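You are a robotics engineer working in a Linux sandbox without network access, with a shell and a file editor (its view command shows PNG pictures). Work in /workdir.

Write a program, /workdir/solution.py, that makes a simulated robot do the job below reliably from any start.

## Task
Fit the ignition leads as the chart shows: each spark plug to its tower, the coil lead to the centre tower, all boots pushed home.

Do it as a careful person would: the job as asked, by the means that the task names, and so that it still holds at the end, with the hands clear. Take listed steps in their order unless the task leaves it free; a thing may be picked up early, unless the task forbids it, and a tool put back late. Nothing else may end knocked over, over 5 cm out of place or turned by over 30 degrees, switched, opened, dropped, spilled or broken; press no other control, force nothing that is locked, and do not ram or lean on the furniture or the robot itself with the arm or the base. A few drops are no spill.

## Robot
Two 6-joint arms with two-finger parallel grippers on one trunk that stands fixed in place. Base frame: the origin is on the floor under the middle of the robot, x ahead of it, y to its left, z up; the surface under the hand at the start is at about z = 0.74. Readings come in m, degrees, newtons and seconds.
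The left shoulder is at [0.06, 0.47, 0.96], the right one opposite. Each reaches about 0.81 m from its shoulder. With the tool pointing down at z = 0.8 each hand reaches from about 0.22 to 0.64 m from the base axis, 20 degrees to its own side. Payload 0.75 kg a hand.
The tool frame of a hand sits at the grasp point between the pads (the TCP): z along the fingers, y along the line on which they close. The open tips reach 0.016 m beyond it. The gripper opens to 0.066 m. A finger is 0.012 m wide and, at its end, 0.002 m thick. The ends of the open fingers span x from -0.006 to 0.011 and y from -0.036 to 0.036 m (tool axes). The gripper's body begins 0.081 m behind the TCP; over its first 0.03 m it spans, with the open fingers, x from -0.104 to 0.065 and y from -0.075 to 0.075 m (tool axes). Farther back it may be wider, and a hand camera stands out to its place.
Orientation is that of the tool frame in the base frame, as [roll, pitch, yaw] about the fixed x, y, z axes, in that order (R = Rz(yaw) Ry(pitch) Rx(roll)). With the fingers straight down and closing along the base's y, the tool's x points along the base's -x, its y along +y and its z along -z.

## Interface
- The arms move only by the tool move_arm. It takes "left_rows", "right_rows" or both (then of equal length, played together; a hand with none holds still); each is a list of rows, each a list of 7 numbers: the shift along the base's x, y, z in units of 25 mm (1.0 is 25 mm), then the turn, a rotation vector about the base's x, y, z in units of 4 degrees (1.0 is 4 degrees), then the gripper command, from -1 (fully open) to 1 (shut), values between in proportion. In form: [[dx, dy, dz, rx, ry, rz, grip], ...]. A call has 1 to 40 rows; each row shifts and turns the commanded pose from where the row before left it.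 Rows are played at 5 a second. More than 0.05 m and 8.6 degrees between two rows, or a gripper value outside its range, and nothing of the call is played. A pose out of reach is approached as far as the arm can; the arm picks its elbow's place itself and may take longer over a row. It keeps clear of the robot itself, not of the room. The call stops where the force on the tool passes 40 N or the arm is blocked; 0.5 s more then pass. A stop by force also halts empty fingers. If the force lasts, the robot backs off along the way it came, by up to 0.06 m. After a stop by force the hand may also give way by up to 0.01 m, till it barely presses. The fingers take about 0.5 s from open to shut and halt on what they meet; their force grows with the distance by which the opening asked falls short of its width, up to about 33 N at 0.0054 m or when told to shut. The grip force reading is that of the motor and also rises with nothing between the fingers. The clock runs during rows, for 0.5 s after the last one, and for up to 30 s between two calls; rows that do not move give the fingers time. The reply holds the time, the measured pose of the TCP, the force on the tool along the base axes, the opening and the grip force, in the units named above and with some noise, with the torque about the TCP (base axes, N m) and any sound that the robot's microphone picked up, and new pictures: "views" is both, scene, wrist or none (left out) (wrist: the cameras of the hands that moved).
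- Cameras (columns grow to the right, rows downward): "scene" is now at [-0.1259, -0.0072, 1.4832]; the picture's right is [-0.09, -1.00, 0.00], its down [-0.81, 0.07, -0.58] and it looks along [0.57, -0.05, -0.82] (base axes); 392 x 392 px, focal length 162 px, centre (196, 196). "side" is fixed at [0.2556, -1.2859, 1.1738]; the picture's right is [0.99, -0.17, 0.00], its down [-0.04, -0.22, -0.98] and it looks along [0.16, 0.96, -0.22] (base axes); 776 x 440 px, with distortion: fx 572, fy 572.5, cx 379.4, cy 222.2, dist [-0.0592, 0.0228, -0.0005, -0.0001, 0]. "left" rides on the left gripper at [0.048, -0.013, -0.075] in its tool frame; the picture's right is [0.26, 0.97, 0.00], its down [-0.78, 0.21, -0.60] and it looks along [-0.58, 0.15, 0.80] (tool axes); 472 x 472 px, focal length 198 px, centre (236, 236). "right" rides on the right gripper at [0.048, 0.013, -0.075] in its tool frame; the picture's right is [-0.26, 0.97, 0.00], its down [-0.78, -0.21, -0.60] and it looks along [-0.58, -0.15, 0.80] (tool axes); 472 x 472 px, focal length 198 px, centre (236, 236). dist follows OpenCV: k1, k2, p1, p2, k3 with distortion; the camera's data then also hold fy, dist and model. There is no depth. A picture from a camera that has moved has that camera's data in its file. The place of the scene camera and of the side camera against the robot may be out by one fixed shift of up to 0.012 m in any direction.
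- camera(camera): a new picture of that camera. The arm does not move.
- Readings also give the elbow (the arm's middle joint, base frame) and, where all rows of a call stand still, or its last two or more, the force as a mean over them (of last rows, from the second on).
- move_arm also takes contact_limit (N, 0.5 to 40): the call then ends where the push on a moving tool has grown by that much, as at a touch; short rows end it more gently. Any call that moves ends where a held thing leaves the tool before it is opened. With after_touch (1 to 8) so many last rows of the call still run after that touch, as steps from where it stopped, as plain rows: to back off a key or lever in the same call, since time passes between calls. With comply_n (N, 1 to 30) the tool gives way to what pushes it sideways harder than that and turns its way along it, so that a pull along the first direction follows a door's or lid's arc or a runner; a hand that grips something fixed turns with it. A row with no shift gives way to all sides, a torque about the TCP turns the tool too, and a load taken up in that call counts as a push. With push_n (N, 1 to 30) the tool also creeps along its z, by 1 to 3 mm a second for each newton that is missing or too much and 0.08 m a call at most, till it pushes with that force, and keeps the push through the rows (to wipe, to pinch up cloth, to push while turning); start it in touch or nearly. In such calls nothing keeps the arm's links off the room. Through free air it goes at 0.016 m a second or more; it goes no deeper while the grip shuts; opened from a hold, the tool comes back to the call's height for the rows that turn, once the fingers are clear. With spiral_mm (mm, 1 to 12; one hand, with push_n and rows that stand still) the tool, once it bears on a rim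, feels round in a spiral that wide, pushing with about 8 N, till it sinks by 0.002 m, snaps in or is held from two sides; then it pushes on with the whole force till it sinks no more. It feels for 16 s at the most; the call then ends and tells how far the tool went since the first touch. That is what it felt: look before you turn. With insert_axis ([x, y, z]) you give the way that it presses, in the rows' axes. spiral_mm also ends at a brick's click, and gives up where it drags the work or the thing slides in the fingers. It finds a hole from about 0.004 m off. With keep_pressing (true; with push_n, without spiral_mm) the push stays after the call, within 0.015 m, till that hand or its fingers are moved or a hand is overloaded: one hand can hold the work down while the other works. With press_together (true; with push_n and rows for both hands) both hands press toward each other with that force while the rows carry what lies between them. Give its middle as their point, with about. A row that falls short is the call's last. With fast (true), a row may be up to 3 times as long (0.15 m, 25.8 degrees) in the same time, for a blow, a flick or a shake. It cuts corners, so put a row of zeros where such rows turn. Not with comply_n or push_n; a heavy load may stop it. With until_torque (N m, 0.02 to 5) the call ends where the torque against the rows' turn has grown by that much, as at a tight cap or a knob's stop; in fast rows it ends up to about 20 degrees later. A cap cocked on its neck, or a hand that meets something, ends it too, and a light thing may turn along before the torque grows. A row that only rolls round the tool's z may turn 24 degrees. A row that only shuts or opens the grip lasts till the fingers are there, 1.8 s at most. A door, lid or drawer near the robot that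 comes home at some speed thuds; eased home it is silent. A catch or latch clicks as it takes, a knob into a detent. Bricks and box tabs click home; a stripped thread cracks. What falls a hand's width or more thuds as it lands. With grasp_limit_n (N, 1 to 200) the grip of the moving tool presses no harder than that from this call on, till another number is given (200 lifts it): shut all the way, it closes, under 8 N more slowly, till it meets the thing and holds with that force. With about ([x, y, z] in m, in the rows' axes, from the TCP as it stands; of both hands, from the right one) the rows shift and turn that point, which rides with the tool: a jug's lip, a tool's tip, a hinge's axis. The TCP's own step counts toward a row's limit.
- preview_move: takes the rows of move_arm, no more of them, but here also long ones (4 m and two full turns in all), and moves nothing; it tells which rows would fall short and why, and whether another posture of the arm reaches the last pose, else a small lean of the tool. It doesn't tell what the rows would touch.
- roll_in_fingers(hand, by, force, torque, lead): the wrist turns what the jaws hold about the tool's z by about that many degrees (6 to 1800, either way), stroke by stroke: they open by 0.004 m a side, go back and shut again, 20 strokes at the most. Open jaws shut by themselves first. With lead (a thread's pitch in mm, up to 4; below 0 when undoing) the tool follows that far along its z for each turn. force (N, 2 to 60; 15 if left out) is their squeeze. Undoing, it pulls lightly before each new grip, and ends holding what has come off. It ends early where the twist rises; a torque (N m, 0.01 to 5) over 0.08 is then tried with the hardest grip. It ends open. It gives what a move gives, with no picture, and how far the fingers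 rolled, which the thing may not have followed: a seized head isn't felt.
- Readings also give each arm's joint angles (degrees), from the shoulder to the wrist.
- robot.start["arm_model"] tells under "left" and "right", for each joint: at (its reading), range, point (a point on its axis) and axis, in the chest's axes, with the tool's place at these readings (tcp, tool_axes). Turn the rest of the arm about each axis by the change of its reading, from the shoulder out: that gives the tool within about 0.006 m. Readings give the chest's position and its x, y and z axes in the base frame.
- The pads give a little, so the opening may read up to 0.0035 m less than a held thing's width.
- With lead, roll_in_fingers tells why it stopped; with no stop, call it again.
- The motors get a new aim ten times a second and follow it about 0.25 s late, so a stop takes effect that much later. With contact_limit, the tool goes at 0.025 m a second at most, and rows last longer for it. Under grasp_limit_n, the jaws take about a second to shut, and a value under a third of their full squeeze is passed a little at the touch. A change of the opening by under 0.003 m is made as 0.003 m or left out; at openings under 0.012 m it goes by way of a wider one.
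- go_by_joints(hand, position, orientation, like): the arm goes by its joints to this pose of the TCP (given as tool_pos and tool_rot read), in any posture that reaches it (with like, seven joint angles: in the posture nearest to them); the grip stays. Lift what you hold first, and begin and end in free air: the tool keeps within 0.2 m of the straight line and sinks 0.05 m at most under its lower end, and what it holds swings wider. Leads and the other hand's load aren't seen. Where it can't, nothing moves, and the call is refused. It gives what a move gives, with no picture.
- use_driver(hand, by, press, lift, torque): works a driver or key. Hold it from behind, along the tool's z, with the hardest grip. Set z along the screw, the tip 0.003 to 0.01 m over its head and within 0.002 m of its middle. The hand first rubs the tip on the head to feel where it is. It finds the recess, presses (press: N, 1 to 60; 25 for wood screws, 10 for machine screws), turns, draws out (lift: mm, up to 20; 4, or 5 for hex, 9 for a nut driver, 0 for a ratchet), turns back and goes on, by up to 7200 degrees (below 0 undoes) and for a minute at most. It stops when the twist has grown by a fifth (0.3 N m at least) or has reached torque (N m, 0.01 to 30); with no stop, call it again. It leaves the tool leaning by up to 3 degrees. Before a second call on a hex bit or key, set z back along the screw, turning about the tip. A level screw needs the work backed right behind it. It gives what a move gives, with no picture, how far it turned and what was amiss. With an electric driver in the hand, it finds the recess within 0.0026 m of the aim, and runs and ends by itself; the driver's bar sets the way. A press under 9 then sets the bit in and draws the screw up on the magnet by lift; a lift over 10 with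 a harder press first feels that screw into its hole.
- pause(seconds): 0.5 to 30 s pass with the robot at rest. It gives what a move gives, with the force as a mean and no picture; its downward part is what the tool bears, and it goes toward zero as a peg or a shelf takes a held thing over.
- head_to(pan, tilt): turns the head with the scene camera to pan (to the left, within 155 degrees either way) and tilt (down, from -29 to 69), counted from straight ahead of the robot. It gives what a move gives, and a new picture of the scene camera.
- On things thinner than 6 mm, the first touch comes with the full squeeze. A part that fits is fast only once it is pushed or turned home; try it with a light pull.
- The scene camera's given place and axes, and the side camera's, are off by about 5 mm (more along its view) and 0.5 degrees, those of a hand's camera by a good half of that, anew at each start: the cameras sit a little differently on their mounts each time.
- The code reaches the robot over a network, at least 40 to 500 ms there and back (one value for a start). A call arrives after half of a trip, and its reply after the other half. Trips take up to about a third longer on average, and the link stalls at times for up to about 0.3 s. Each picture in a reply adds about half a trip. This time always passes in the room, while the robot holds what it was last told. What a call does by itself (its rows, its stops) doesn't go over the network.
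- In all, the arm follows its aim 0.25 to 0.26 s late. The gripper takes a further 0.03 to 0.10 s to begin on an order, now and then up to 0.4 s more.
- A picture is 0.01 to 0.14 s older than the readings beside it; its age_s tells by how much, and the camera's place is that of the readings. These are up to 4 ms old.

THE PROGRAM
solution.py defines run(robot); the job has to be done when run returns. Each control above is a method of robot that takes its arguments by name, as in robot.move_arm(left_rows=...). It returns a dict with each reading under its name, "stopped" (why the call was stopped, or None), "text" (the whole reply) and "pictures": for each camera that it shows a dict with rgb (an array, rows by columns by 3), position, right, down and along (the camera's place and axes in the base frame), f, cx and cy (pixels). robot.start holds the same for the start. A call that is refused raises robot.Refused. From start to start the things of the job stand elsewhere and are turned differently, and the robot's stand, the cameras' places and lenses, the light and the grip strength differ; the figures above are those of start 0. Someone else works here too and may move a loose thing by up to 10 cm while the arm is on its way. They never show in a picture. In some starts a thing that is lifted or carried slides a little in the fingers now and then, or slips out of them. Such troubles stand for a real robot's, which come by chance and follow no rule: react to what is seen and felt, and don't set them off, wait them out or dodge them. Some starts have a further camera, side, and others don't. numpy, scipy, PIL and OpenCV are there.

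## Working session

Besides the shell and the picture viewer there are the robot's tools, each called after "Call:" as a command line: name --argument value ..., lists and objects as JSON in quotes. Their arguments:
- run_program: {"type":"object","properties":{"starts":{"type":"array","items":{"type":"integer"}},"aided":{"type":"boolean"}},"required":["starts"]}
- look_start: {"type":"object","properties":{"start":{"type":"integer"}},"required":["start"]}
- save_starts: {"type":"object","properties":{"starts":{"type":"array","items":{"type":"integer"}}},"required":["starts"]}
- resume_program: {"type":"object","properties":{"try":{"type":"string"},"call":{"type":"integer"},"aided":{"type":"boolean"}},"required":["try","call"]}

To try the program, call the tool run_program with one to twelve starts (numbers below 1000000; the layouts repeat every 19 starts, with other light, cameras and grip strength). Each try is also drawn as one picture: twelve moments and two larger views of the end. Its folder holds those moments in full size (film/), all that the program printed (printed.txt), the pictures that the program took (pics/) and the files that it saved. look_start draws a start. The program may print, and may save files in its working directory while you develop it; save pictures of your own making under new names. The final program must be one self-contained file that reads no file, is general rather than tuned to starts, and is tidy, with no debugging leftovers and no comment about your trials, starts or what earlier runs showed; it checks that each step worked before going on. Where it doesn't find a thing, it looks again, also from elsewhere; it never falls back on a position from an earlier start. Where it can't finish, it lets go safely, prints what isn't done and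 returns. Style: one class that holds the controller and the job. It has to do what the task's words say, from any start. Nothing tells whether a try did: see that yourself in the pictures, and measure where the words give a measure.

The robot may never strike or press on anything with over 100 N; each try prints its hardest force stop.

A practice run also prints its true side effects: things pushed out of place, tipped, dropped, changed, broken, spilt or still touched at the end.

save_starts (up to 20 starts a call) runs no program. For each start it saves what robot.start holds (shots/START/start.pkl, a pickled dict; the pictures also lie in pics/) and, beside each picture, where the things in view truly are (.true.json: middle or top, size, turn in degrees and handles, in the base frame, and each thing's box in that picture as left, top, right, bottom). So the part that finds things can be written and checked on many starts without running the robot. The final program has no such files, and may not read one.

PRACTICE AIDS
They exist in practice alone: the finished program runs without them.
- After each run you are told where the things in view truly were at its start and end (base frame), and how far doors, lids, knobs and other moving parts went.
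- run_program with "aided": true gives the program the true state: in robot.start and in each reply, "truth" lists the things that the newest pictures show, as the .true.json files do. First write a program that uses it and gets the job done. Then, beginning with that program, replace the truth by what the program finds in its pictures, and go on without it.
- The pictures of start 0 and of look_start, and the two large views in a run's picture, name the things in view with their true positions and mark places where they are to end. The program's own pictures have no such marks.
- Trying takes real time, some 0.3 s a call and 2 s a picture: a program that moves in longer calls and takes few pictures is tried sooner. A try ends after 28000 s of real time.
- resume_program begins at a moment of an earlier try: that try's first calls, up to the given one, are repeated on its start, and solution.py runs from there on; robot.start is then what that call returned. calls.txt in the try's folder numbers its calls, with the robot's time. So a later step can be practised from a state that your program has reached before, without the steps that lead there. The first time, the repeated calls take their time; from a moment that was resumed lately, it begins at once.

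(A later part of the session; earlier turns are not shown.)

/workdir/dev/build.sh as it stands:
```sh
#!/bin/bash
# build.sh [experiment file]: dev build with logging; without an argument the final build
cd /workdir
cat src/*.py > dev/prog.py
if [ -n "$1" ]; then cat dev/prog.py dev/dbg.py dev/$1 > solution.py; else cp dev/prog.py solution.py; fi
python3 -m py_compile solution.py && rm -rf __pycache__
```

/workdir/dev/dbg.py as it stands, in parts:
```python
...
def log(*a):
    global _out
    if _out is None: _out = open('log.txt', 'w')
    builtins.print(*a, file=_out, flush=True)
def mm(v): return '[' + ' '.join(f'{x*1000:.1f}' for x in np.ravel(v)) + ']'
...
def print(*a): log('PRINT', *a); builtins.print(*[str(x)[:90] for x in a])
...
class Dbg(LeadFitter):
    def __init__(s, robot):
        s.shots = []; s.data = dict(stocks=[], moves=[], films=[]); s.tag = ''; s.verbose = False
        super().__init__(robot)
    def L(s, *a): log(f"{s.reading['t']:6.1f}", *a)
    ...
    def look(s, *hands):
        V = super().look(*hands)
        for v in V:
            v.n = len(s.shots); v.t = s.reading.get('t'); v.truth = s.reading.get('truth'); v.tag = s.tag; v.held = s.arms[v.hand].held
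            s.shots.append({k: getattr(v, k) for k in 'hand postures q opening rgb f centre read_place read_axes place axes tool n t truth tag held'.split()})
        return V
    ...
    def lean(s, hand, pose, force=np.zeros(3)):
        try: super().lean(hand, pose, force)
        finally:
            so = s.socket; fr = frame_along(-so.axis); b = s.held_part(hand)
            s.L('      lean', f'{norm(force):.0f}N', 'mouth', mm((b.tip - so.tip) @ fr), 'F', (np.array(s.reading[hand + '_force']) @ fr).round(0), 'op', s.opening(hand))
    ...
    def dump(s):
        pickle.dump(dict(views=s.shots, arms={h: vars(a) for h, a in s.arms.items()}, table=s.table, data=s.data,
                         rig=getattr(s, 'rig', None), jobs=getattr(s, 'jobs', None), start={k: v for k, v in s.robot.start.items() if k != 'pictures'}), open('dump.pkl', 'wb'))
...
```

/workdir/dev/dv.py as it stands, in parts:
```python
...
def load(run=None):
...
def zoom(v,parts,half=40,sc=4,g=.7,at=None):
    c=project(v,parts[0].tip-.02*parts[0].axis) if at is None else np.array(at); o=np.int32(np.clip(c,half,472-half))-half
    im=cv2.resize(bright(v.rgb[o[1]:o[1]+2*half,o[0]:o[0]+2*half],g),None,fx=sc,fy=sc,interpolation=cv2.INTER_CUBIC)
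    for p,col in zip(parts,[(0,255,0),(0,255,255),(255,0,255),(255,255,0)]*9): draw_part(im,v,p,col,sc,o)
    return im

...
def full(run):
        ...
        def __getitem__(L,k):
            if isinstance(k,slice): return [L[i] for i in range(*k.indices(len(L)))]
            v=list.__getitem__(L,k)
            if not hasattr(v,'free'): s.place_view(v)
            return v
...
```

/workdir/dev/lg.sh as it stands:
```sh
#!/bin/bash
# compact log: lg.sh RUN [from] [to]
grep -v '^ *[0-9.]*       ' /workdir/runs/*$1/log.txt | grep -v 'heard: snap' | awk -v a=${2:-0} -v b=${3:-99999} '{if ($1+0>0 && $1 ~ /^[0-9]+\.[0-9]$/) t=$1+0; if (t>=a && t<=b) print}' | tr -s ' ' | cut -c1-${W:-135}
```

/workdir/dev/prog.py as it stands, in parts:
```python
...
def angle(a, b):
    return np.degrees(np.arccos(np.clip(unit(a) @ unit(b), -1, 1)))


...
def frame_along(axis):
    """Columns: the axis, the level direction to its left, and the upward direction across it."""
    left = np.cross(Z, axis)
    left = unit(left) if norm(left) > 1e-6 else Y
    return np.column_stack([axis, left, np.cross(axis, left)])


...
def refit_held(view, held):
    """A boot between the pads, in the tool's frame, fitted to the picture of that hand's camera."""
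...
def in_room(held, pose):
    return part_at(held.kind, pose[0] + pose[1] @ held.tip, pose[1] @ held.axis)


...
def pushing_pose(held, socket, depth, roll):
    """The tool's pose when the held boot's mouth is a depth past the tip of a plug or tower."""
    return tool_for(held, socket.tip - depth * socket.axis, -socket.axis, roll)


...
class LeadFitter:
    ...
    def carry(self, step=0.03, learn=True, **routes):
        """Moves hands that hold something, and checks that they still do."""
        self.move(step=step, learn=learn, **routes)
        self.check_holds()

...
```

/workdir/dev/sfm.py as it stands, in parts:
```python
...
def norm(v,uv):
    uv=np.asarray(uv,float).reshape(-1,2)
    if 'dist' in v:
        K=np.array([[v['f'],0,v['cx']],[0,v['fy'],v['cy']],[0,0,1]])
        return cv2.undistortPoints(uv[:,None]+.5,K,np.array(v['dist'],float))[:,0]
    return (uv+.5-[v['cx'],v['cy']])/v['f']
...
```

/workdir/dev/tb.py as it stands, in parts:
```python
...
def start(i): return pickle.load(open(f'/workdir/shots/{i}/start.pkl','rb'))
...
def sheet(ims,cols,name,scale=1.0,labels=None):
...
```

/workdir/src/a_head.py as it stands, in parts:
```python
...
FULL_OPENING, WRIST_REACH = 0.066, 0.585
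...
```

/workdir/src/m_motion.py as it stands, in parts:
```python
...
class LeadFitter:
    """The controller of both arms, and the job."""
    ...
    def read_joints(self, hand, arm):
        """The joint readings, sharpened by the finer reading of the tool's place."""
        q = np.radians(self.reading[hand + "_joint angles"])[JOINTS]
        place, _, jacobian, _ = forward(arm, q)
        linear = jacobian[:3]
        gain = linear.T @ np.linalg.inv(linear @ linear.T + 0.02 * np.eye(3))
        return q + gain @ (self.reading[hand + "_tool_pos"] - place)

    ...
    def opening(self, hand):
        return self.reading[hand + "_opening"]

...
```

```bash
cd /workdir && cat dev/dv.py && cat dev/ed.py && grep -n "PRESS" runs/011_start*/log.txt | tr -s ' ' | cut -c6-150
```

```text
import sys, glob, pickle, time
sys.path.insert(0,'/workdir/dev')
from prog import *
import prog
from tb import sheet
np.set_printoptions(precision=4, suppress=True, linewidth=170)
def load(run=None):
    d=sorted(glob.glob(f'/workdir/runs/*{run or ""}*/dump.pkl'))[-1] if not (run and run.startswith('/')) else run
    D=pickle.load(open(d,'rb'))
    s=LeadFitter.__new__(LeadFitter); s.arms={h:Record(**a) for h,a in D['arms'].items()}; s.table=D['table']; s.data=D['data']; s.dir=d[:-9]
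    V=[Record(**v,features=None) for v in D['views']]
    for v in V:
        if not hasattr(v,'postures'): v.postures={w.hand:w.q for w in V if w.t==v.t}; v.postures.setdefault(OTHER[v.hand],s.arms[OTHER[v.hand]].q)
    for h,a in s.arms.items(): a.white=getattr(a,'white',np.float32(128)); a.side=SIDE[h]
    for v in V: s.place_view(v)
    if np.ndim(a.white)==0: s.balance_colours(V[:16])
    return s,V
def plane(v,o,ex,ey,w,h,res):
    G=np.array(o)+np.arange(w)[None,:,None]*res*np.array(ex)+np.arange(h)[:,None,None]*res*np.array(ey)
    return sample(v.rgb,project(v,G))
def grid(im,step):
    im=im.copy()
    for k in range(0,im.shape[1],step): im[::4,k]=(0,255,0) if k%(5*step) else (255,255,0)
    for k in range(0,im.shape[0],step): im[k,::4]=(0,255,0) if k%(5*step) else (255,255,0)
    return im
def bright(im,g=.6): return (255*(im/255.)**g).astype(np.uint8)
import json
def true_boots(T):
    """(kind, centre, axis toward the mouth) from a truth list"""
    out=[]
    for t in T:
        if 'boot' in t['name']: out.append(t)
    return out
def shot_truth(st):
    seen={}
    for f in glob.glob(f'/workdir/shots/{st%19}/pics/*.true.json'):
        for t in json.load(open(f))['things']: seen[(t['name'],tuple(t['centre']))]=t
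    return list(seen.values())
def draw_part(im,v,p,col=(0,255,0),sc=1,org=(0,0)):
    pts,_=outline(v,p)
    for u in (project(v,p.tip+pts)+.5-org)*sc-.5:
        if np.abs(u).max()<5000: cv2.circle(im,tuple(np.int32(u*16)),12,col,-1,cv2.LINE_AA,4)
def zoom(v,parts,half=40,sc=4,g=.7,at=None):
    c=project(v,parts[0].tip-.02*parts[0].axis) if at is None else np.array(at); o=np.int32(np.clip(c,half,472-half))-half
    im=cv2.resize(bright(v.rgb[o[1]:o[1]+2*half,o[0]:o[0]+2*half],g),None,fx=sc,fy=sc,interpolation=cv2.INTER_CUBIC)
    for p,col in zip(parts,[(0,255,0),(0,255,255),(255,0,255),(255,255,0)]*9): draw_part(im,v,p,col,sc,o)
    return im

def rigged(run):
    s,V=load(run); f=f'{s.dir}/rig.pkl'
    import os
    if not os.path.exists(f):
        pts=s.calibrate(V[:24]); c=find_cap(V[:24]); r=find_plug_row(V[:24],c)
        P=fit_parts(V[:24],[part_at('plug',p,r.axis) for p in r.tips],(.004,.003,.002,.001))
        pickle.dump((pts,c,P,s.table,{h:a.errors for h,a in s.arms.items()}),open(f,'wb'))
    s.pts,s.cap,s.plugs,s.table,E=pickle.load(open(f,'rb'))
    for h in E: s.arms[h].errors=E[h]
    for v in V: s.place_view(v)
    s.rig=model_rig(s.plugs,s.cap,s.table,s.pts)
    return s,V
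def mosaic(s,V,res=.0016,w=640,h=260,o=(.62,.5)):
    G=np.array([*o,s.table+.004])+np.arange(w)[None,:,None]*res*-Y+np.arange(h)[:,None,None]*res*-X
    acc=np.zeros((h,w,3));wt=np.zeros((h,w))+1e-6
    for v in V:
        p=project(v,G); f=sample(v.free,p)/norm(G-v.place,axis=-1)**6
        acc+=sample(v.rgb,p)*f[...,None]; wt+=f
    return bright((acc/wt[...,None]).astype(np.uint8),.8), (lambda P:(np.array(o)-np.asarray(P)[...,:2])[...,::-1]/res)
COLS=[(0,255,0),(0,255,255),(255,0,255),(255,255,0),(0,80,255),(255,255,255),(0,0,0)]*3
def draw_leads(im,px,L):
    for l,c in zip(L,COLS):
        cv2.polylines(im,[np.int32(px(l.course)*16)],False,c,1,cv2.LINE_AA,4)
        for e in (l.black,l.red):
            if e is not None: cv2.line(im,*[tuple(np.int32(px(q)*16)) for q in (e.tip,rear(e))],c,3,cv2.LINE_AA,4)
def full(run):
    import __main__
    d=sorted(glob.glob(f'/workdir/runs/*{run}/dump.pkl'))[-1]; D=pickle.load(open(d,'rb'))
    s=LeadFitter.__new__(LeadFitter); s.arms={h:Record(**a) for h,a in D['arms'].items()}; s.table=D['table']; s.data=D['data']; s.dir=d[:-9]; s.rig=D['rig']; s.jobs=D['jobs']
    class Lazy(list):
        def __getitem__(L,k):
            if isinstance(k,slice): return [L[i] for i in range(*k.indices(len(L)))]
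            v=list.__getitem__(L,k)
            if not hasattr(v,'free'): s.place_view(v)
            return v
    V=Lazy(Record(**v,features=None) for v in D['views'])
    s.stocks=[(ns,[Record(course=l['course'],doubt=l['doubt'],ends={k:Record(**e) for k,e in l['ends'].items()}) for l in L]) for ns,L in s.data['stocks']]
    return s,V
def draw_leads(im,px,L):
    for l,c in zip(L,COLS):
        cv2.polylines(im,[np.int32(px(l.course)*16)],False,c,1,cv2.LINE_AA,4)
        for e in l.ends.values(): cv2.line(im,*[tuple(np.int32(px(q)*16)) for q in (e.tip,rear(e))],c,2,cv2.LINE_AA,4)
def stock_sheet(run,which=None,name='mos',cols=3):
    s,V=full(run); ims=[];lab=[]
    for k,(ns,L) in enumerate(s.stocks):
        if which is None or k in which:
            im,px=mosaic(s,[V[n] for n in ns],.0022,430,170,(.57,.47)); draw_leads(im,px,L); ims.append(im); lab.append(k)
    if name: sheet(ims,cols,name,labels=lab)
    return ims,lab
def sub(f,a,b,n=1):
    t=open(f).read(); assert t.count(a)>=1,(f,a); open(f,'w').write(t.replace(a,b) if n==0 else t.replace(a,b,n))
def cut(f,a,b,new):
    t=open(f).read(); i=t.index(a); j=t.index(b,i) if b else len(t); open(f,'w').write(t[:i]+new+t[j:])
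011_start0/log.txt:75: 171.6 PRESS right held [3.0 0.0 9.4] slant 54 most 18 from -5.7 to 13.1 stuck 7.7 snapped True
011_start0/log.txt:99: 196.3 PRESS left held [1.2 -0.2 11.6] slant 75 most 18 from -5.3 to 18.2 stuck 14.9 snapped False
011_start0/log.txt:116: 211.4 PRESS left held [-26.9 0.0 16.2] slant 75 most 30 from 21.5 to 26.5 stuck 24.0 snapped False
011_start0/log.txt:170: 287.7 PRESS right held [4.2 0.5 10.8] slant 60 most 18 from -6.3 to 16.3 stuck None snapped True
011_start0/log.txt:192: 311.2 PRESS left held [2.1 -0.4 12.7] slant 76 most 18 from -4.8 to 22.3 stuck 16.7 snapped False
011_start0/log.txt:212: 327.2 PRESS left held [-27.0 0.5 15.7] slant 76 most 30 from 22.2 to 28.6 stuck 22.8 snapped True
011_start0/log.txt:270: 405.0 PRESS right held [2.8 0.0 10.6] slant 55 most 18 from -5.8 to 14.2 stuck 9.0 snapped True
011_start0/log.txt:295: 430.2 PRESS left held [3.0 -0.1 9.7] slant 55 most 18 from -6.9 to 26.8 stuck 24.4 snapped False
011_start0/log.txt:311: 444.2 PRESS left held [-22.3 0.1 25.9] slant 55 most 30 from 21.6 to 25.8 stuck 22.4 snapped True
011_start0/log.txt:345: 516.0 PRESS right held [3.2 0.0 9.2] slant 60 most 18 from -5.7 to 16.2 stuck 12.0 snapped True
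011_start0/log.txt:391: 586.4 PRESS right held [4.2 -0.0 9.5] slant 55 most 18 from -5.8 to -5.4 stuck -5.4 snapped False
011_start0/log.txt:409: 600.6 PRESS right held [0.8 -0.2 6.8] slant 59 most 18 from -5.6 to 9.0 stuck 8.7 snapped False
011_start0/log.txt:425: 614.7 PRESS right held [-14.5 0.0 18.7] slant 59 most 30 from 5.6 to 8.3 stuck 7.1 snapped False
011_start0/log.txt:455: 641.5 PRESS left held [3.2 -0.2 9.3] slant 60 most 18 from -6.8 to 30.6 stuck 22.6 snapped True
011_start4/log.txt:92: 191.0 PRESS right held [6.3 0.1 7.3] slant 53 most 18 from -5.5 to 14.3 stuck 10.1 snapped True
011_start4/log.txt:116: 216.4 PRESS left held [4.3 -0.2 9.5] slant 63 most 18 from -5.0 to 23.9 stuck 18.2 snapped False
011_start4/log.txt:131: 230.2 PRESS left held [-24.6 0.1 22.1] slant 63 most 30 from 21.6 to 29.4 stuck 21.9 snapped True
011_start4/log.txt:248: 445.8 PRESS right held [3.5 0.0 8.1] slant 55 most 18 from -5.1 to 19.1 stuck 14.3 snapped True
011_start4/log.txt:272: 471.5 PRESS left held [4.5 0.0 10.3] slant 75 most 18 from -7.8 to 37.3 stuck 21.1 snapped False
011_start4/log.txt:288: 486.9 PRESS left held [-26.9 0.0 16.1] slant 75 most 30 from 20.7 to 27.0 stuck 21.8 snapped False
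011_start4/log.txt:393: 680.2 PRESS right held [5.8 -0.3 8.6] slant 66 most 18 from -7.2 to 13.9 stuck 8.9 snapped True
011_start4/log.txt:416: 704.6 PRESS left held [2.9 -0.2 10.3] slant 75 most 18 from -6.6 to 29.6 stuck 22.7 snapped True
011_start4/log.txt:453: 780.9 PRESS right held [3.8 0.2 7.5] slant 50 most 18 from -5.2 to 12.7 stuck 11.6 snapped False
011_start4/log.txt:468: 794.1 PRESS right held [-12.6 -0.0 21.3] slant 50 most 30 from 3.4 to 10.5 stuck 5.0 snapped True
011_start4/log.txt:520: 872.0 PRESS right held [1.0 -0.2 7.1] slant 56 most 18 from -5.5 to 5.8 stuck 5.8 snapped False
011_start4/log.txt:538: 888.6 PRESS right held [-13.9 -0.0 19.6] slant 56 most 30 from 5.2 to 14.3 stuck 11.1 snapped False
011_start4/log.txt:566: 916.3 PRESS left held [3.8 0.1 14.1] slant 63 most 18 from -5.7 to 23.3 stuck 14.9 snapped False
011_start4/log.txt:582: 932.0 PRESS left held [-24.7 -0.0 22.0] slant 63 most 30 from 20.2 to 24.1 stuck 20.8 snapped False
011_start5/log.txt:62: 171.3 PRESS right held [4.0 0.0 11.3] slant 54 most 18 from -6.4 to -5.8 stuck -5.5 snapped False
011_start5/log.txt:85: 192.0 PRESS right held [4.0 0.0 11.3] slant 54 most 18 from -6.1 to 19.0 stuck 8.9 snapped False
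011_start5/log.txt:96: 204.2 PRESS right held [-13.5 0.0 20.1] slant 54 most 30 from 6.7 to 23.2 stuck None snapped False
011_start7/log.txt:57: 130.2 PRESS right held [4.9 0.2 11.6] slant 51 most 18 from -6.6 to 13.1 stuck 6.4 snapped True
011_start7/log.txt:81: 159.3 PRESS left held [4.1 -0.7 9.6] slant 61 most 18 from -7.1 to 23.2 stuck 21.1 snapped False
011_start7/log.txt:96: 175.2 PRESS left held [-24.1 0.4 23.0] slant 61 most 30 from 21.9 to 28.4 stuck 22.3 snapped True
011_start7/log.txt:150: 259.1 PRESS right held [3.6 0.1 8.3] slant 54 most 18 from -5.1 to 14.4 stuck None snapped True
011_start7/log.txt:174: 286.7 PRESS left held [2.0 -0.5 9.0] slant 61 most 18 from -6.4 to 29.7 stuck 22.5 snapped True
011_start7/log.txt:232: 374.8 PRESS right held [-0.1 0.2 7.7] slant 72 most 18 from -4.7 to 17.0 stuck 11.8 snapped True
011_start7/log.txt:253: 402.8 PRESS left held [1.3 -1.0 12.5] slant 61 most 18 from -7.3 to 23.0 stuck 21.0 snapped False
011_start7/log.txt:269: 419.4 PRESS left held [-24.2 0.6 22.9] slant 61 most 30 from 20.4 to 27.3 stuck 20.9 snapped True
011_start7/log.txt:305: 503.0 PRESS right held [3.4 -0.0 6.8] slant 60 most 18 from -6.6 to 15.0 stuck 11.2 snapped True
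011_start7/log.txt:362: 590.6 PRESS right held [2.8 -0.0 8.6] slant 55 most 18 from -6.5 to 14.4 stuck 8.9 snapped True
011_start7/log.txt:386: 619.0 PRESS left held [3.2 -0.6 9.3] slant 61 most 18 from -6.7 to 26.8 stuck 21.5 snapped False
011_start7/log.txt:401: 635.1 PRESS left held [-24.1 0.3 23.1] slant 61 most 30 from 21.7 to 23.2 stuck 24.0 snapped True
```

```bash
cd /workdir && dev/lg.sh 011_start4 | grep -v "plan\|^ *[0-9]* [brc]\[" | head -120
```

```text
 63.7 STOCK 0 cpu 10s views 24 - 35
 63.7 FIT the lead of plug 1
 63.7 PICK right r[396 -170 752]h-90e3s0.95 cost 3.0 slant 55 head -90 roll 8 front 0.390
 63.7 PICK left b[435 372 749]h82e-1s0.96 cost 0.6 slant 60 head 82 roll 0 front 0.430
 88.7 held right [4.1 0.0 12.0] slant 55 0.013
 88.7 held left [2.8 -0.0 9.8] slant 60 0.017
 93.2 TUG 459 -> 480 [ 4. -5. -4.] [ 5. 8. -3.]
 95.6 [reply] stopped in row 7 (left hand): the held thing left the tool; the commanded pose is now the measured one ['stopped in row 7
PRINT stopped in row 7 (left hand): the held thing left the tool; the commanded pose is now the measured one
 136.7 STOCK 1 cpu 10s views 40 - 51
 136.7 FIT the lead of plug 1
 136.7 PICK right r[339 -139 752]h-70e5s0.94 cost 3.5 slant 50 head -69 roll 8 front 0.316
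 136.7 PICK left b[416 371 749]h72e-1s0.93 cost 0.5 slant 60 head 72 roll 0 front 0.406
 161.4 held right [5.6 0.0 7.4] slant 50 0.0132
 161.4 held left [3.6 0.0 9.0] slant 60 0.017
 167.7 TUG 438 -> 489 [-2. -4. 1.] [ 4. 12. -3.]
 176.7 PUSH red -20
 191.0 PRESS right held [6.3 0.1 7.3] slant 53 most 18 from -5.5 to 14.3 stuck 10.1 snapped True
 198.2 PUSH black 0
 216.4 PRESS left held [4.3 -0.2 9.5] slant 63 most 18 from -5.0 to 23.9 stuck 18.2 snapped False
 230.2 PRESS left held [-24.6 0.1 22.1] slant 63 most 30 from 21.6 to 29.4 stuck 21.9 snapped True
 254.9 STOCK 2 cpu 9s views 60 - 71
 254.9 FIT the lead of plug 2
 254.9 PICK right r[462 -128 752]h-84e-2s0.72 cost 3.5 slant 75 head -85 roll 16 front 0.307
 254.9 PICK left b[355 404 749]h99e1s0.92 cost 0.7 slant 60 head 99 roll 0 front 0.307
 279.1 [reply] stopped in row 2 (right hand): the force on the tool changed by as much as was asked; the commanded pose now lies on the
PRINT stopped in row 2 (right hand): the force on the tool changed by as much as was asked; the commanded pose now lies on the row's li
 303.8 STOCK 3 cpu 10s views 76 - 87
 303.8 FIT the lead of plug 2
 303.8 PICK right r[462 -128 752]h-84e-2s0.95 cost 4.1 slant 79 head -73 roll 16 front 0.304
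 303.8 PICK left b[355 404 748]h97e-2s0.95 cost 0.8 slant 65 head 97 roll 0 front 0.304
 329.4 held right [1.4 0.0 16.6] slant 78 0.012
 329.4 held left [3.7 0.0 11.8] slant 65 0.017
 334.7 TUG 476 -> 484 [ 5. -5. -3.] [ 4. 8. -3.]
 343.3 PUSH red 55
 347.2 [reply] stopped in row 1 (right hand): the held thing left the tool; the commanded pose is now the measured one ['heard: thud', 
PRINT stopped in row 1 (right hand): the held thing left the tool; the commanded pose is now the measured one
 391.1 STOCK 4 cpu 10s views 94 - 105
 391.1 FIT the lead of plug 2
 391.1 PICK right r[458 -233 753]h1e-8s0.93 cost 0.2 slant 55 head 1 roll 0 front 0.304
 391.1 PICK left b[334 111 750]h69e1s0.92 cost 3.0 slant 75 head 69 roll -16 front 0.304
 416.0 held right [3.5 0.0 8.1] slant 55 0.0142
 416.0 held left [4.5 0.0 10.3] slant 75 0.018
 421.1 TUG 330 -> 480 [ 2. -7. -1.] [0. 5. 1.]
 431.8 PUSH red 20
 445.8 PRESS right held [3.5 0.0 8.1] slant 55 most 18 from -5.1 to 19.1 stuck 14.3 snapped True
 452.9 PUSH black 0
 471.5 PRESS left held [4.5 0.0 10.3] slant 75 most 18 from -7.8 to 37.3 stuck 21.1 snapped False
 486.9 PRESS left held [-26.9 0.0 16.1] slant 75 most 30 from 20.7 to 27.0 stuck 21.8 snapped False
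PRINT the black boot of the lead of plug 2 did not snap home
 512.4 STOCK 5 cpu 9s views 114 - 125
 512.4 DRAG b[450 283 749]h88e-1s0.95 -> [315 269 750]
 512.4 PICK left b[450 283 749]h88e-1s0.95 cost 1.4 slant 120 head 88 roll 0 front 0.261
 529.4 [reply] None ["left hand out of reach, approached as far as the arm can: row 35 (row 35: the arm would meet the robot's body; sh
 533.3 [reply] None ["left hand out of reach, approached as far as the arm can: row 2 (row 2: the arm would meet the robot's body; shor
 534.1 [reply] None ["left hand out of reach, approached as far as the arm can: row 1 (row 1: the arm would meet the robot's body; shor
 534.9 [reply] None ["left hand out of reach, approached as far as the arm can: row 1 (row 1: the arm would meet the robot's body; shor
 536.3 held left [3.6 -0.0 36.9] slant 114 0.0
PRINT the left hand has no good hold of its black part
 539.6 [reply] None ["left hand out of reach, approached as far as the arm can: row 1 (row 1: the arm would meet the robot's body; shor
 540.4 [reply] None ["left hand out of reach, approached as far as the arm can: row 1 (row 1: the arm would meet the robot's body; shor
 541.3 [reply] None ["left hand out of reach, approached as far as the arm can: row 1 (row 1: the arm would meet the robot's body; shor
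 544.4 [reply] stopped in row 4 (left hand): the force on the tool passed its limit at 48 N (the readings are from after the stop) (han
PRINT stopped in row 4 (left hand): the force on the tool passed its limit at 48 N (the readings are from after the stop) (hand on the 
 545.5 [reply] stopped in row 3 (left hand): the force on the tool passed its limit at 49 N (the readings are from after the stop) (han
PRINT stopped in row 3 (left hand): the force on the tool passed its limit at 49 N (the readings are from after the stop) (hand on the 
 546.7 [reply] stopped in row 3 (left hand): the force on the tool passed its limit at 48 N (the readings are from after the stop) (han
PRINT stopped in row 3 (left hand): the force on the tool passed its limit at 48 N (the readings are from after the stop) (hand on the 
 547.4 [reply] stopped in row 1 (left hand): the arm was blocked (arm near the robot's body); the commanded pose is now the measured on
PRINT stopped in row 1 (left hand): the arm was blocked (arm near the robot's body); the commanded pose is now the measured one
 570.1 STOCK 6 cpu 9s views 128 - 139
 570.1 DRAG b[450 283 749]h89e-0s0.95 -> [320 270 750]
 570.1 PICK left b[450 283 749]h89e-0s0.95 cost 1.4 slant 95 head 89 roll -8 front 0.262
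 595.2 held left [5.0 0.0 9.3] slant 95 0.0173
 626.4 STOCK 7 cpu 9s views 142 - 153
 626.4 FIT the lead of plug 3
 626.4 PICK right r[410 -257 752]h-92e-0s0.97 cost 3.1 slant 67 head -80 roll 8 front 0.260
 626.4 PICK left b[319 274 749]h97e-0s0.90 cost 1.4 slant 75 head 97 roll 0 front 0.260
 651.6 held right [5.9 0.0 9.2] slant 66 0.0132
 651.6 held left [3.0 -0.0 10.1] slant 75 0.017
 656.3 TUG 469 -> 480 [ 4. -6. -2.] [ 2. 8. -5.]
 664.3 PUSH red 30
 680.2 PRESS right held [5.8 -0.3 8.6] slant 66 most 18 from -7.2 to 13.9 stuck 8.9 snapped True
 687.9 PUSH black -15
 704.6 PRESS left held [2.9 -0.2 10.3] slant 75 most 18 from -6.6 to 29.6 stuck 22.7 snapped True
 730.1 STOCK 8 cpu 8s views 162 - 173
 730.1 FIT the coil lead
 730.1 PICK right r[358 -360 751]h-180e-1s0.97 cost 0.5 slant 55 head -180 roll 0 front 0.396
 754.6 held right [4.8 0.0 7.6] slant 55 0.0132
 765.4 PUSH red 45
 780.9 PRESS right held [3.8 0.2 7.5] slant 50 most 18 from -5.2 to 12.7 stuck 11.6 snapped False
 794.1 PRESS right held [-12.6 -0.0 21.3] slant 50 most 30 from 3.4 to 10.5 stuck 5.0 snapped True
 820.6 STOCK 9 cpu 9s views 178 - 189
 820.6 FIT the lead of plug 4
 820.6 PICK right r[362 -278 751]h-91e2s0.83 cost 1.4 slant 55 head -91 roll 0 front 0.245
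 820.6 PICK left b[353 266 749]h91e-0s0.94 cost 3.0 slant 60 head 91 roll 0 front 0.245
 845.6 held right [4.1 0.0 9.4] slant 55 0.0132
 845.6 held left [2.9 0.0 14.9] slant 60 0.017
 850.3 TUG 468 -> 481 [ 4. -6. -4.] [ 3. 6. -2.]
 858.5 PUSH red 5
 872.0 PRESS right held [1.0 -0.2 7.1] slant 56 most 18 from -5.5 to 5.8 stuck 5.8 snapped False
 888.6 PRESS right held [-13.9 -0.0 19.6] slant 56 most 30 from 5.2 to 14.3 stuck 11.1 snapped False
PRINT the red boot of the lead of plug 4 did not snap home
 895.5 PUSH black -30
 916.3 PRESS left held [3.8 0.1 14.1] slant 63 most 18 from -5.7 to 23.3 stuck 14.9 snapped False
 932.0 PRESS left held [-24.7 -0.0 22.0] slant 63 most 30 from 20.2 to 24.1 stuck 20.8 snapped False
PRINT the black boot of the lead of plug 4 did not snap home
```

```bash
cd /workdir && cat > dev/t.py <<'E'
from dv import *
ims=[];lab=[]
for run in ('011_start0','011_start4'):
    s,V=full(run)
    for k in range(len(V)):
        v=list.__getitem__(V,k)
        if v.tag=='push_home' and v.hand=='left':
            v=V[k]; P=in_room(v.held,v.tool); N=in_room(refit_held(v,v.held),v.tool)
            ims.append(zoom(v,[P,N],half=90,sc=2,g=.5,at=(236,250))); lab.append(f'{run[-1]} t{v.t:.0f}')
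sheet(ims,4,'a',labels=lab)
print(V[40].truth[:3] if V[40].truth else None)
E
python3 dev/t.py | cut -c1-900
```

```text
[{'name': 'plug lead', 'centre': [0.409, 0.13, 0.747], 'corners': [[0.361, 0.37, 0.748], [0.454, -0.109, 0.751], [0.454, -0.109, 0.751], [0.361, 0.37, 0.748]], 'top_z': 0.752}, {'name': 'plug boot', 'centre': [0.357, 0.395, 0.749], 'size': [0.019, 0.019, 0.056], 'yaw': 8.0, 'tilt': 90, 'foot_top_z': [0.736, 0.761]}, {'name': 'tower boot', 'centre': [0.456, -0.127, 0.751], 'size': [0.022, 0.022, 0.04], 'yaw': -179.0, 'tilt': 88, 'foot_top_z': [0.736, 0.765]}]
```

View /workdir/v/a.png

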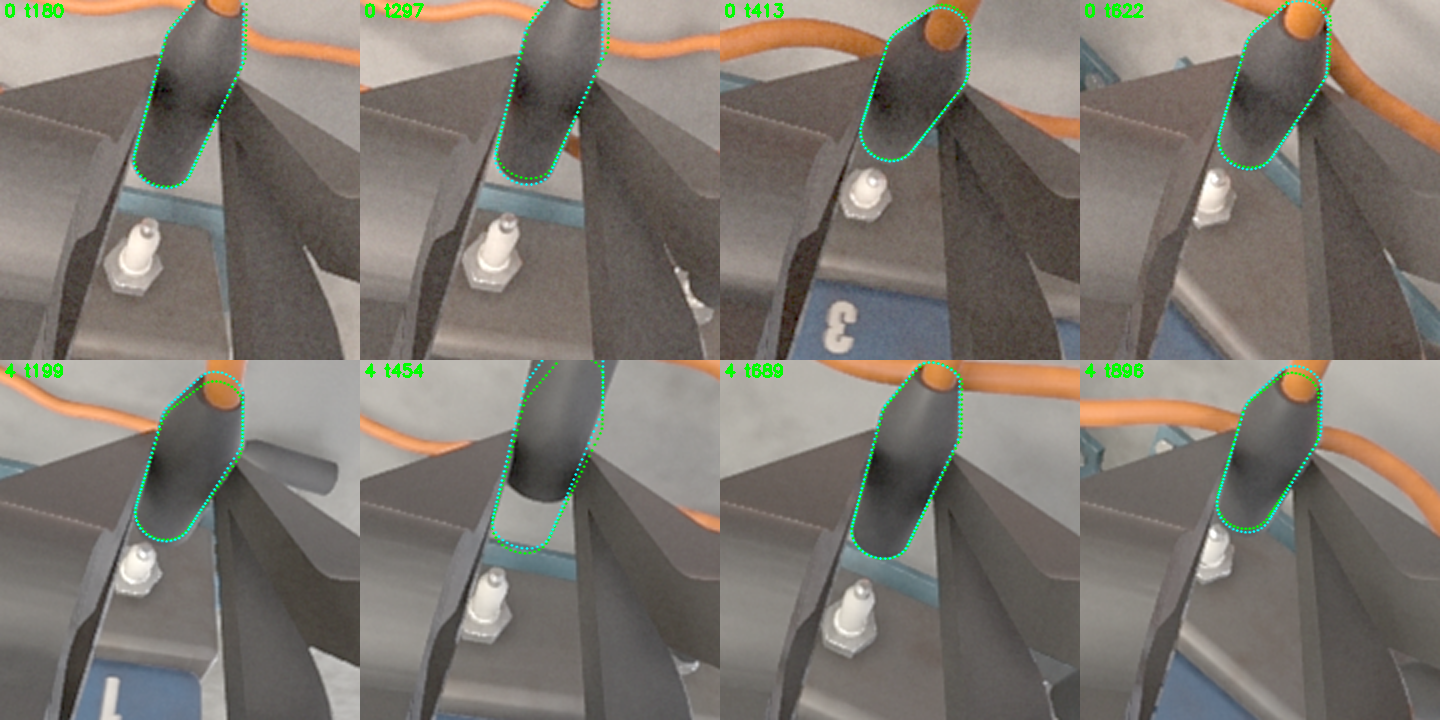

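```bash
cd /workdir && ls runs/011_start0 && grep -n "" runs/011_start0/calls.txt | awk 'NR<3' | cut -c1-200; grep -E " (17[89]|18[0-4])\.[0-9]" runs/011_start0/calls.txt | cut -c1-160; sed -n 76,81p runs/011_start0/log.txt | cut -c1-170; sed -n 100,103p runs/011_start0/log.txt | cut -c1-170;  sed -n 193,196p runs/011_start0/log.txt | cut -c1-170
```

```text
calls.txt
dump.pkl
film
film.png
log.txt
pics
printed.txt
solution.py
1:1 1.2 s move_arm
2:2 1.9 s move_arm
106 179.3 s move_arm
107 179.3 s camera
108 180.1 s move_arm
109 181.1 s move_arm
110 181.9 s move_arm
111 182.6 s move_arm
112 183.4 s move_arm
113 184.2 s move_arm
114 184.9 s move_arm
 173.9       release r at [480 -229 895] err [1.5 1.3 -1.2] [ 0.3  0.3 -0.1] F [ 5.  2. -2.] op 0.0278
 179.3 PUSH black 0
 181.1       push_home l at [413 210 848] err [-1.1 0.3 -0.1] [ 0.1 -0.1 -0.2] F [-5.  2.  1.] op 0.0174
 181.9       push_home l at [420 210 845] err [0.1 0.3 -0.5] [0.  0.  0.1] F [-6.  3. -0.] op 0.0174
 182.6       push_home l at [425 209 844] err [0.7 0.2 -0.4] [-0.   0.1  0.1] F [-6.  2. -0.] op 0.0174
 183.4       lean 0N mouth [-2.2 0.4 0.1] F [-5.  2. -2.] op 0.0174
 198.8       push_home l at [417 209 844] err [0.7 -0.0 -0.4] [ 0.3 -0.1 -0.3] F [ 6. -2. -2.] op 0.0229
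 199.6       push_home l at [419 209 843] err [-0.6 -0.5 0.9] [-0.2 -0.  -0.4] F [-5.  3.  0.] op 0.0229
 200.3       push_home l at [422 210 841] err [-0.5 1.2 -0.2] [0.1 0.2 0.4] F [-6.  3.  1.] op 0.0229
 202.2       lean 0N mouth [21.8 -0.4 -0.6] F [-12.   4.  -1.] op 0.0104
 313.6       push_home l at [417 118 841] err [1.2 0.3 -2.7] [-0.1  0.3 -0.6] F [ 6. -6. -3.] op 0.0233
 314.5       push_home l at [417 119 842] err [-1.7 0.5 -0.2] [0.1 0.1 0.2] F [-5.  2.  0.] op 0.0233
 315.3       push_home l at [423 119 845] err [1.5 0.4 3.5] [ 0.1 -0.3 -0. ] F [-6.  5. -0.] op 0.0233
 317.2       lean 0N mouth [22.6 -1.1 3.7] F [-13.   8.   2.] op 0.0092
```

```bash
cd /workdir && cat >> dev/dbg.py <<'E'
def restore(robot, run):
    D = pickle.load(open(f'/workdir/runs/{run}/dump.pkl', 'rb')); t = robot.start['t'] + 0.05
    s = Dbg.__new__(Dbg); s.shots = []; s.data = dict(stocks=[], moves=[], films=[]); s.tag = ''; s.verbose = False
    now = robot.start; robot_start = D['start']
    class R0: start = robot_start
    LeadFitter.__init__(s, R0); s.robot = robot; s.reading = now; s.table = D['table']; s.rig = D['rig']; s.jobs = D['jobs']
    for h, arm in s.arms.items():
        for k in ('errors', 'white', 'limits'): setattr(arm, k, D['arms'][h][k])
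        arm.q = s.read_joints(h, arm); arm.goal = arm.q.copy()
        m = [m for m in D['data']['moves'] if m[1] == h and m[0] <= t][-1]; arm.command, arm.bias = m[4], m[8]
        v = [v for v in D['views'] if v['hand'] == h and v['t'] <= t][-1]
        arm.held = v['held'] if s.opening(h) < 0.021 else None
        arm.grip = 1.0 if arm.held else 1 - 2 * s.opening(h) / FULL_OPENING
    s.D = D
    return s
def true_boot(s, hand, socket):
    v = s.look(hand)[0]; fr = frame_along(-socket.axis)
    B = min((b for b in v.truth if 'boot' in b['name']), key=lambda b: norm(b['centre'] - socket.tip))
    out = f"true {mm((B['centre'] - socket.tip) @ fr)} yaw {B['yaw']} tilt {B['tilt']}"
    H = s.arms[hand].held
    if H:
        N = refit_held(v, H); out += f" slip {mm([(N.tip - H.tip) @ H.axis])} slant {angle(N.axis, Z):.1f} f{N.found:.2f}"
    s.L('          ', out)
E
cat > dev/x5.py <<'E'
def run(robot):
    s = restore(robot, '011_start0')
    try: experiment(s)
    except Exception: log(traceback.format_exc()); builtins.print(traceback.format_exc()[-400:])
    finally: s.dump()
def experiment(s):
    hand, socket, roll = 'left', s.jobs[0].sockets['black'], 0
    arm = s.arms[hand]; s.socket = socket; s.verbose = True
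    s.L('socket', mm(socket.tip), socket.axis)
    arm.held = refit_held(s.look(hand)[0], arm.held)
    for depth in (-0.017, -0.011, -0.006):
        s.carry(step=0.008, **{hand: [pushing_pose(arm.held, socket, depth, roll)]})
    true_boot(s, hand, socket)
    force, depth = 0, s.depth(hand, socket)
    while force <= 30 and depth < 0.04 and not s.snapped:
        s.lean(hand, pushing_pose(arm.held, socket, depth + 0.003, roll), -force * socket.axis)
        advance, depth = s.depth(hand, socket) - depth, s.depth(hand, socket)
        force += 3 if advance < 0.0012 and not s.snapped else 0
        true_boot(s, hand, socket)
E
dev/build.sh x5.py
```

```text
(no output)
```

Call:
resume_program --try "011_start0" --call 107 --aided true

```text
start 0: the program ran to its end; ended at 216 s after 47 calls; force stops 0; side effects: ig lead a is still touched; picture: runs/012_start0/film.png
truly, at the start (base frame, m): plug lead middle [0.322, 0.073, 0.745]; plug boot middle [0.337, 0.343, 0.749], turned -3.0 degrees; tower boot middle [0.308, -0.189, 0.75], turned 177.0 degrees; plug lead middle [0.446, -0.1, 0.745]; plug boot middle [0.454, 0.17, 0.749], turned -2.0 degrees; tower boot middle [0.438, -0.362, 0.75], turned 178.0 degrees; plug lead middle [0.478, 0.061, 0.745]; plug boot middle [0.48, 0.332, 0.749], turned 0.0 degrees; tower boot middle [0.476, -0.201, 0.75], turned 180.0 degrees; plug lead middle [0.402, 0.092, 0.745]; plug boot middle [0.387, 0.362, 0.749], turned 3.0 degrees; tower boot middle [0.416, -0.169, 0.75], turned -177.0 degrees; coil lead middle [0.444, -0.413, 0.753]; tower boot middle [0.352, -0.38, 0.75], turned 88.0 degrees
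truly, at the end (base frame, m): plug lead middle [0.322, 0.073, 0.745]; plug boot middle [0.337, 0.343, 0.749], turned -3.0 degrees; tower boot middle [0.308, -0.189, 0.75], turned 177.0 degrees; plug lead middle [0.444, -0.1, 0.745]; plug boot middle [0.453, 0.17, 0.749], turned -6.0 degrees; tower boot middle [0.438, -0.362, 0.75], turned 178.0 degrees; plug lead middle [0.393, 0.006, 0.867]; plug boot middle [0.456, 0.21, 0.817], turned -138.0 degrees; tower boot middle [0.484, -0.196, 0.849], turned 148.0 degrees; plug lead middle [0.402, 0.092, 0.745]; plug boot middle [0.387, 0.362, 0.749], turned 3.0 degrees; tower boot middle [0.416, -0.169, 0.75], turned -178.0 degrees; coil lead middle [0.444, -0.413, 0.753]; tower boot middle [0.352, -0.38, 0.75], turned 88.0 degrees
```

```bash
cd /workdir && tr -s ' ' < runs/012_start0/log.txt | cut -c1-110
```

```text
 179.3 socket [454.2 208.8 818.1] [-0.9153 0.0078 0.4027]
 181.2 l at [413 210 849] err [-0.7 0.2 0.2] [ 0. -0.1 -0.1] F [-4. 3. -0.] op 0.0174
 181.9 l at [419 210 846] err [-0.1 0.5 -0.3] [-0. -0.1 0.1] F [-4. 3. 0.] op 0.0174
 182.7 l at [424 210 844] err [0.1 0.3 -0.2] [ 0.2 -0. 0. ] F [-6. 2. 0.] op 0.0174
 183.4 true [-33.3 1.9 -1.7] yaw -148.0 tilt 67 slip [0.1] slant 75.4 f0.73
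 184.2 lean 0N mouth [-2.3 -0.0 -1.1] F [-4. 3. -2.] op 0.0174
 185.0 true [-29.4 1.0 -3.2] yaw -148.0 tilt 67 slip [-0.0] slant 75.4 f0.75
 185.8 lean 0N mouth [0.7 -0.1 -1.2] F [-4. 3. -2.] op 0.0174
 186.5 true [-26.2 1.0 -2.9] yaw -148.0 tilt 67 slip [-0.0] slant 75.0 f0.75
 187.3 lean 0N mouth [3.6 -0.3 -1.3] F [-5. 2. -2.] op 0.0174
 188.1 true [-24.0 1.0 -3.0] yaw -148.0 tilt 67 slip [0.2] slant 75.4 f0.70
 188.9 lean 0N mouth [6.8 0.4 -0.8] F [-5. 3. -2.] op 0.0174
 189.7 true [-20.8 2.0 -2.7] yaw -148.0 tilt 67 slip [-0.1] slant 75.2 f0.69
 190.5 lean 0N mouth [8.9 -0.9 -1.3] F [-6. 2. -1.] op 0.017
 191.2 true [-18.6 1.1 -2.9] yaw -141.0 tilt 70 slip [-0.0] slant 77.8 f0.65
 192.0 lean 0N mouth [12.0 -0.4 -1.1] F [-6. 2. -2.] op 0.017
 192.8 true [-15.5 1.1 -2.6] yaw -136.0 tilt 71 slip [-0.1] slant 78.9 f0.67
 193.6 lean 0N mouth [13.7 -0.9 -0.9] F [-7. 3. -1.] op 0.017
 194.4 true [-14.5 1.1 -2.2] yaw -136.0 tilt 71 slip [-0.4] slant 78.8 f0.65
 195.2 lean 0N mouth [14.1 -1.1 -1.1] F [-10. 4. -1.] op 0.017
 195.9 true [-13.2 1.1 -2.7] yaw -135.0 tilt 71 slip [-0.4] slant 79.0 f0.64
 196.7 lean 3N mouth [14.4 -0.9 -1.4] F [-9. 2. 0.] op 0.017
 197.5 true [-13.2 1.1 -2.7] yaw -135.0 tilt 71 slip [-0.3] slant 78.9 f0.66
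 198.3 lean 6N mouth [15.6 -1.0 -1.4] F [-11. 1. 2.] op 0.017
 199.0 true [-12.3 1.1 -2.3] yaw -134.0 tilt 72 slip [-0.2] slant 79.2 f0.66
 199.9 lean 9N mouth [16.3 -0.9 -1.2] F [-15. 2. 1.] op 0.017
 200.6 true [-11.4 1.1 -1.9] yaw -134.0 tilt 72 slip [-0.3] slant 79.5 f0.62
 201.6 lean 12N mouth [17.2 -1.0 -1.2] F [-19. 3. -1.] op 0.017
 202.4 true [-10.1 1.1 -2.4] yaw -134.0 tilt 72 slip [-0.2] slant 79.1 f0.64
 203.2 lean 15N mouth [18.7 -1.1 -1.0] F [-24. 3. -1.] op 0.017
 203.9 true [-9.2 1.1 -2.0] yaw -135.0 tilt 71 slip [-0.5] slant 78.7 f0.66
 204.7 lean 15N mouth [19.6 -0.9 -0.6] F [-24. 5. -1.] op 0.017
 205.5 true [-8.2 1.1 -1.6] yaw -135.0 tilt 71 slip [-0.4] slant 78.7 f0.63
 206.3 lean 18N mouth [20.9 -1.0 -0.1] F [-29. 5. 1.] op 0.017
 207.1 true [-7.3 1.1 -1.2] yaw -136.0 tilt 70 slip [-0.2] slant 78.1 f0.63
 207.9 lean 18N mouth [21.8 -0.8 0.2] F [-25. 4. 1.] op 0.017
 208.6 true [-6.4 1.2 -0.8] yaw -136.0 tilt 69 slip [-0.3] slant 77.6 f0.63
 209.4 lean 21N mouth [23.1 -0.8 0.7] F [-29. 4. 1.] op 0.017
 210.2 true [-5.1 1.2 -1.3] yaw -137.0 tilt 68 slip [-0.2] slant 77.1 f0.66
 211.0 lean 21N mouth [24.3 -0.9 0.6] F [-31. 4. 1.] op 0.017
 211.8 true [-4.2 1.2 -0.9] yaw -137.0 tilt 67 slip [-0.2] slant 76.6 f0.64
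 212.6 lean 21N mouth [25.2 -1.1 0.8] F [-32. 4. 1.] op 0.017
 213.3 true [-3.3 1.2 -0.5] yaw -137.0 tilt 67 slip [-0.1] slant 76.4 f0.63
 214.1 lean 24N mouth [26.4 -1.3 0.8] F [-33. 4. 2.] op 0.017
 214.9 true [-1.9 1.2 -1.0] yaw -137.0 tilt 67 slip [-0.3] slant 76.5 f0.63
 215.7 [reply] None ['heard: snap']
 215.7 lean 27N mouth [30.3 -0.8 1.2] F [-33. 3. 0.] op 0.017
 216.4 true [2.1 1.2 -0.3] yaw -138.0 tilt 67 slip [-0.2] slant 76.2 f0.62
```

```bash
cd /workdir && cat > dev/t.py <<'E'
from dv import *
ims=[];lab=[]
for run in ('011_start0','011_start4','011_start5','011_start7'):
    s,V=full(run)
    for k in range(len(V)):
        v=list.__getitem__(V,k)
        if v.tag=='push_home' and v.hand=='right':
            v=V[k]; P=in_room(v.held,v.tool); H=refit_held(v,v.held); N=in_room(H,v.tool)
            ims.append(zoom(v,[P,N],half=120,sc=1.2,g=.6,at=(236,230))); lab.append(f'{run[-1]} t{v.t:.0f} {H.found:.2f}')
sheet(ims,5,'a',labels=lab)
E
python3 dev/t.py | cut -c1-900; sed -n 385,425p runs/011_start0/log.txt | tr -s ' ' | cut -c1-100
```

```text
 582.7 push_home r at [497 -243 912] err [-1.0 0.7 0.4] [-0.1 0.1 0.2] F [-9. -4. -2.] op 0.0185
 583.4 push_home r at [501 -243 908] err [0.4 0.8 0.1] [ 0.3 -0. 0.1] F [-8. -4. 0.] op 0.0189
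 584.2 lean 0N mouth [-5.7 1.0 0.4] F [-9. -4. -5.] op 0.0189
 584.9 lean 3N mouth [-5.5 1.3 0.3] F [-15. -7. -8.] op 0.0189
 585.7 lean 6N mouth [-5.4 1.4 0.2] F [-15. -4. -5.] op 0.0189
 586.4 lean 0N mouth [-5.4 1.8 0.3] F [-3. 1. 2.] op 0.0189
 586.4 PRESS right held [4.2 -0.0 9.5] slant 55 most 18 from -5.8 to -5.4 stuck -5.4 snapped False
 587.4 push_home r at [488 -244 919] err [0.2 -0.5 -2.5] [-0.2 0.3 -0. ] F [10. 5. 0.] op 0.0189
 588.9 push_home r at [491 -244 918] err [-1.2 0.3 1.8] [ 0. -0.5 -0.3] F [-9. -4. -2.] op 0.0189
 589.9 push_home r at [497 -244 911] err [1.0 -0.0 -0.6] [ 0. 0.2 -0.1] F [-10. -5. -1.] op 0.0189
 590.6 push_home r at [501 -244 909] err [1.2 -0.1 0.7] [-0.1 -0.2 0.3] F [-4. -2. 1.] op 0.0189
 591.4 lean 0N mouth [-2.3 -1.1 -0.4] F [-6. -4. -7.] op 0.0189
 592.2 lean 0N mouth [0.1 -0.4 -1.3] F [-7. -5. -8.] op 0.0189
 592.9 lean 0N mouth [1.9 0.3 -1.8] F [-9. -7. -9.] op 0.0189
 593.7 lean 0N mouth [2.7 0.1 -2.5] F [-12. -7. -10.] op 0.0189
 594.4 lean 3N mouth [5.3 -0.6 -2.5] F [-6. -3. -6.] op 0.0189
 595.2 lean 3N mouth [7.5 -0.5 -2.6] F [-11. -7. -9.] op 0.0189
 596.0 lean 3N mouth [8.4 -0.6 -2.4] F [-15. -8. -10.] op 0.0189
 596.7 lean 6N mouth [8.7 -0.7 -2.5] F [-20. -8. -11.] op 0.0189
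 597.5 lean 9N mouth [8.9 -0.7 -2.5] F [-22. -7. -9.] op 0.0189
 598.2 lean 12N mouth [8.8 -0.7 -2.3] F [-24. -7. -8.] op 0.0189
 599.1 lean 15N mouth [9.3 -0.8 -2.1] F [-28. -6. -8.] op 0.0189
 599.8 lean 18N mouth [9.8 -0.6 -1.9] F [-26. -3. -3.] op 0.0189
 600.6 lean 0N mouth [9.0 -0.4 -1.8] F [-1. -1. -3.] op 0.0189
 600.6 PRESS right held [0.8 -0.2 6.8] slant 59 most 18 from -5.6 to 9.0 stuck 8.7 snapped False
 602.9 push_home r at [490 -245 914] err [0.4 -1.3 -2.7] [-0. 0.5 -0.1] F [10. 4. 0.] op 0.0259
 603.6 push_home r at [491 -243 914] err [-1.4 0.6 0.1] [ 0.1 -0. -0.1] F [-6. -4. -1.] op 0.0259
 604.4 push_home r at [495 -243 914] err [0.1 1.4 2.7] [ 0.2 -0.3 -0.2] F [-10. -5. -2.] op 0.0259
 606.3 lean 0N mouth [5.9 0.8 2.3] F [-3. -1. -1.] op 0.0056
 607.1 lean 3N mouth [6.7 0.6 1.9] F [-10. -3. -4.] op 0.0056
 607.8 lean 6N mouth [7.1 0.4 1.5] F [-11. -3. -3.] op 0.0056
 608.6 lean 9N mouth [7.5 0.1 1.2] F [-17. -3. -4.] op 0.0056
 609.3 lean 12N mouth [7.6 0.1 1.2] F [-16. -1. -0.] op 0.0056
 610.1 lean 15N mouth [7.9 -0.0 0.4] F [-25. -4. -2.] op 0.0056
 610.9 lean 18N mouth [8.1 -0.0 0.2] F [-22. -1. 1.] op 0.0056
 611.6 lean 21N mouth [8.5 -0.6 0.2] F [-28. -3. -3.] op 0.0056
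 612.4 lean 24N mouth [8.7 -0.6 0.3] F [-31. -4. -5.] op 0.0056
 613.1 lean 27N mouth [9.3 -1.2 0.8] F [-33. -4. -4.] op 0.0056
 613.9 lean 30N mouth [9.6 -1.7 1.7] F [-36. -4. -6.] op 0.0056
 614.7 lean 0N mouth [8.3 -1.4 2.5] F [-5. -2. -1.] op 0.0056
 614.7 PRESS right held [-14.5 0.0 18.7] slant 59 most 30 from 5.6 to 8.3 stuck 7.1 snapped False
```

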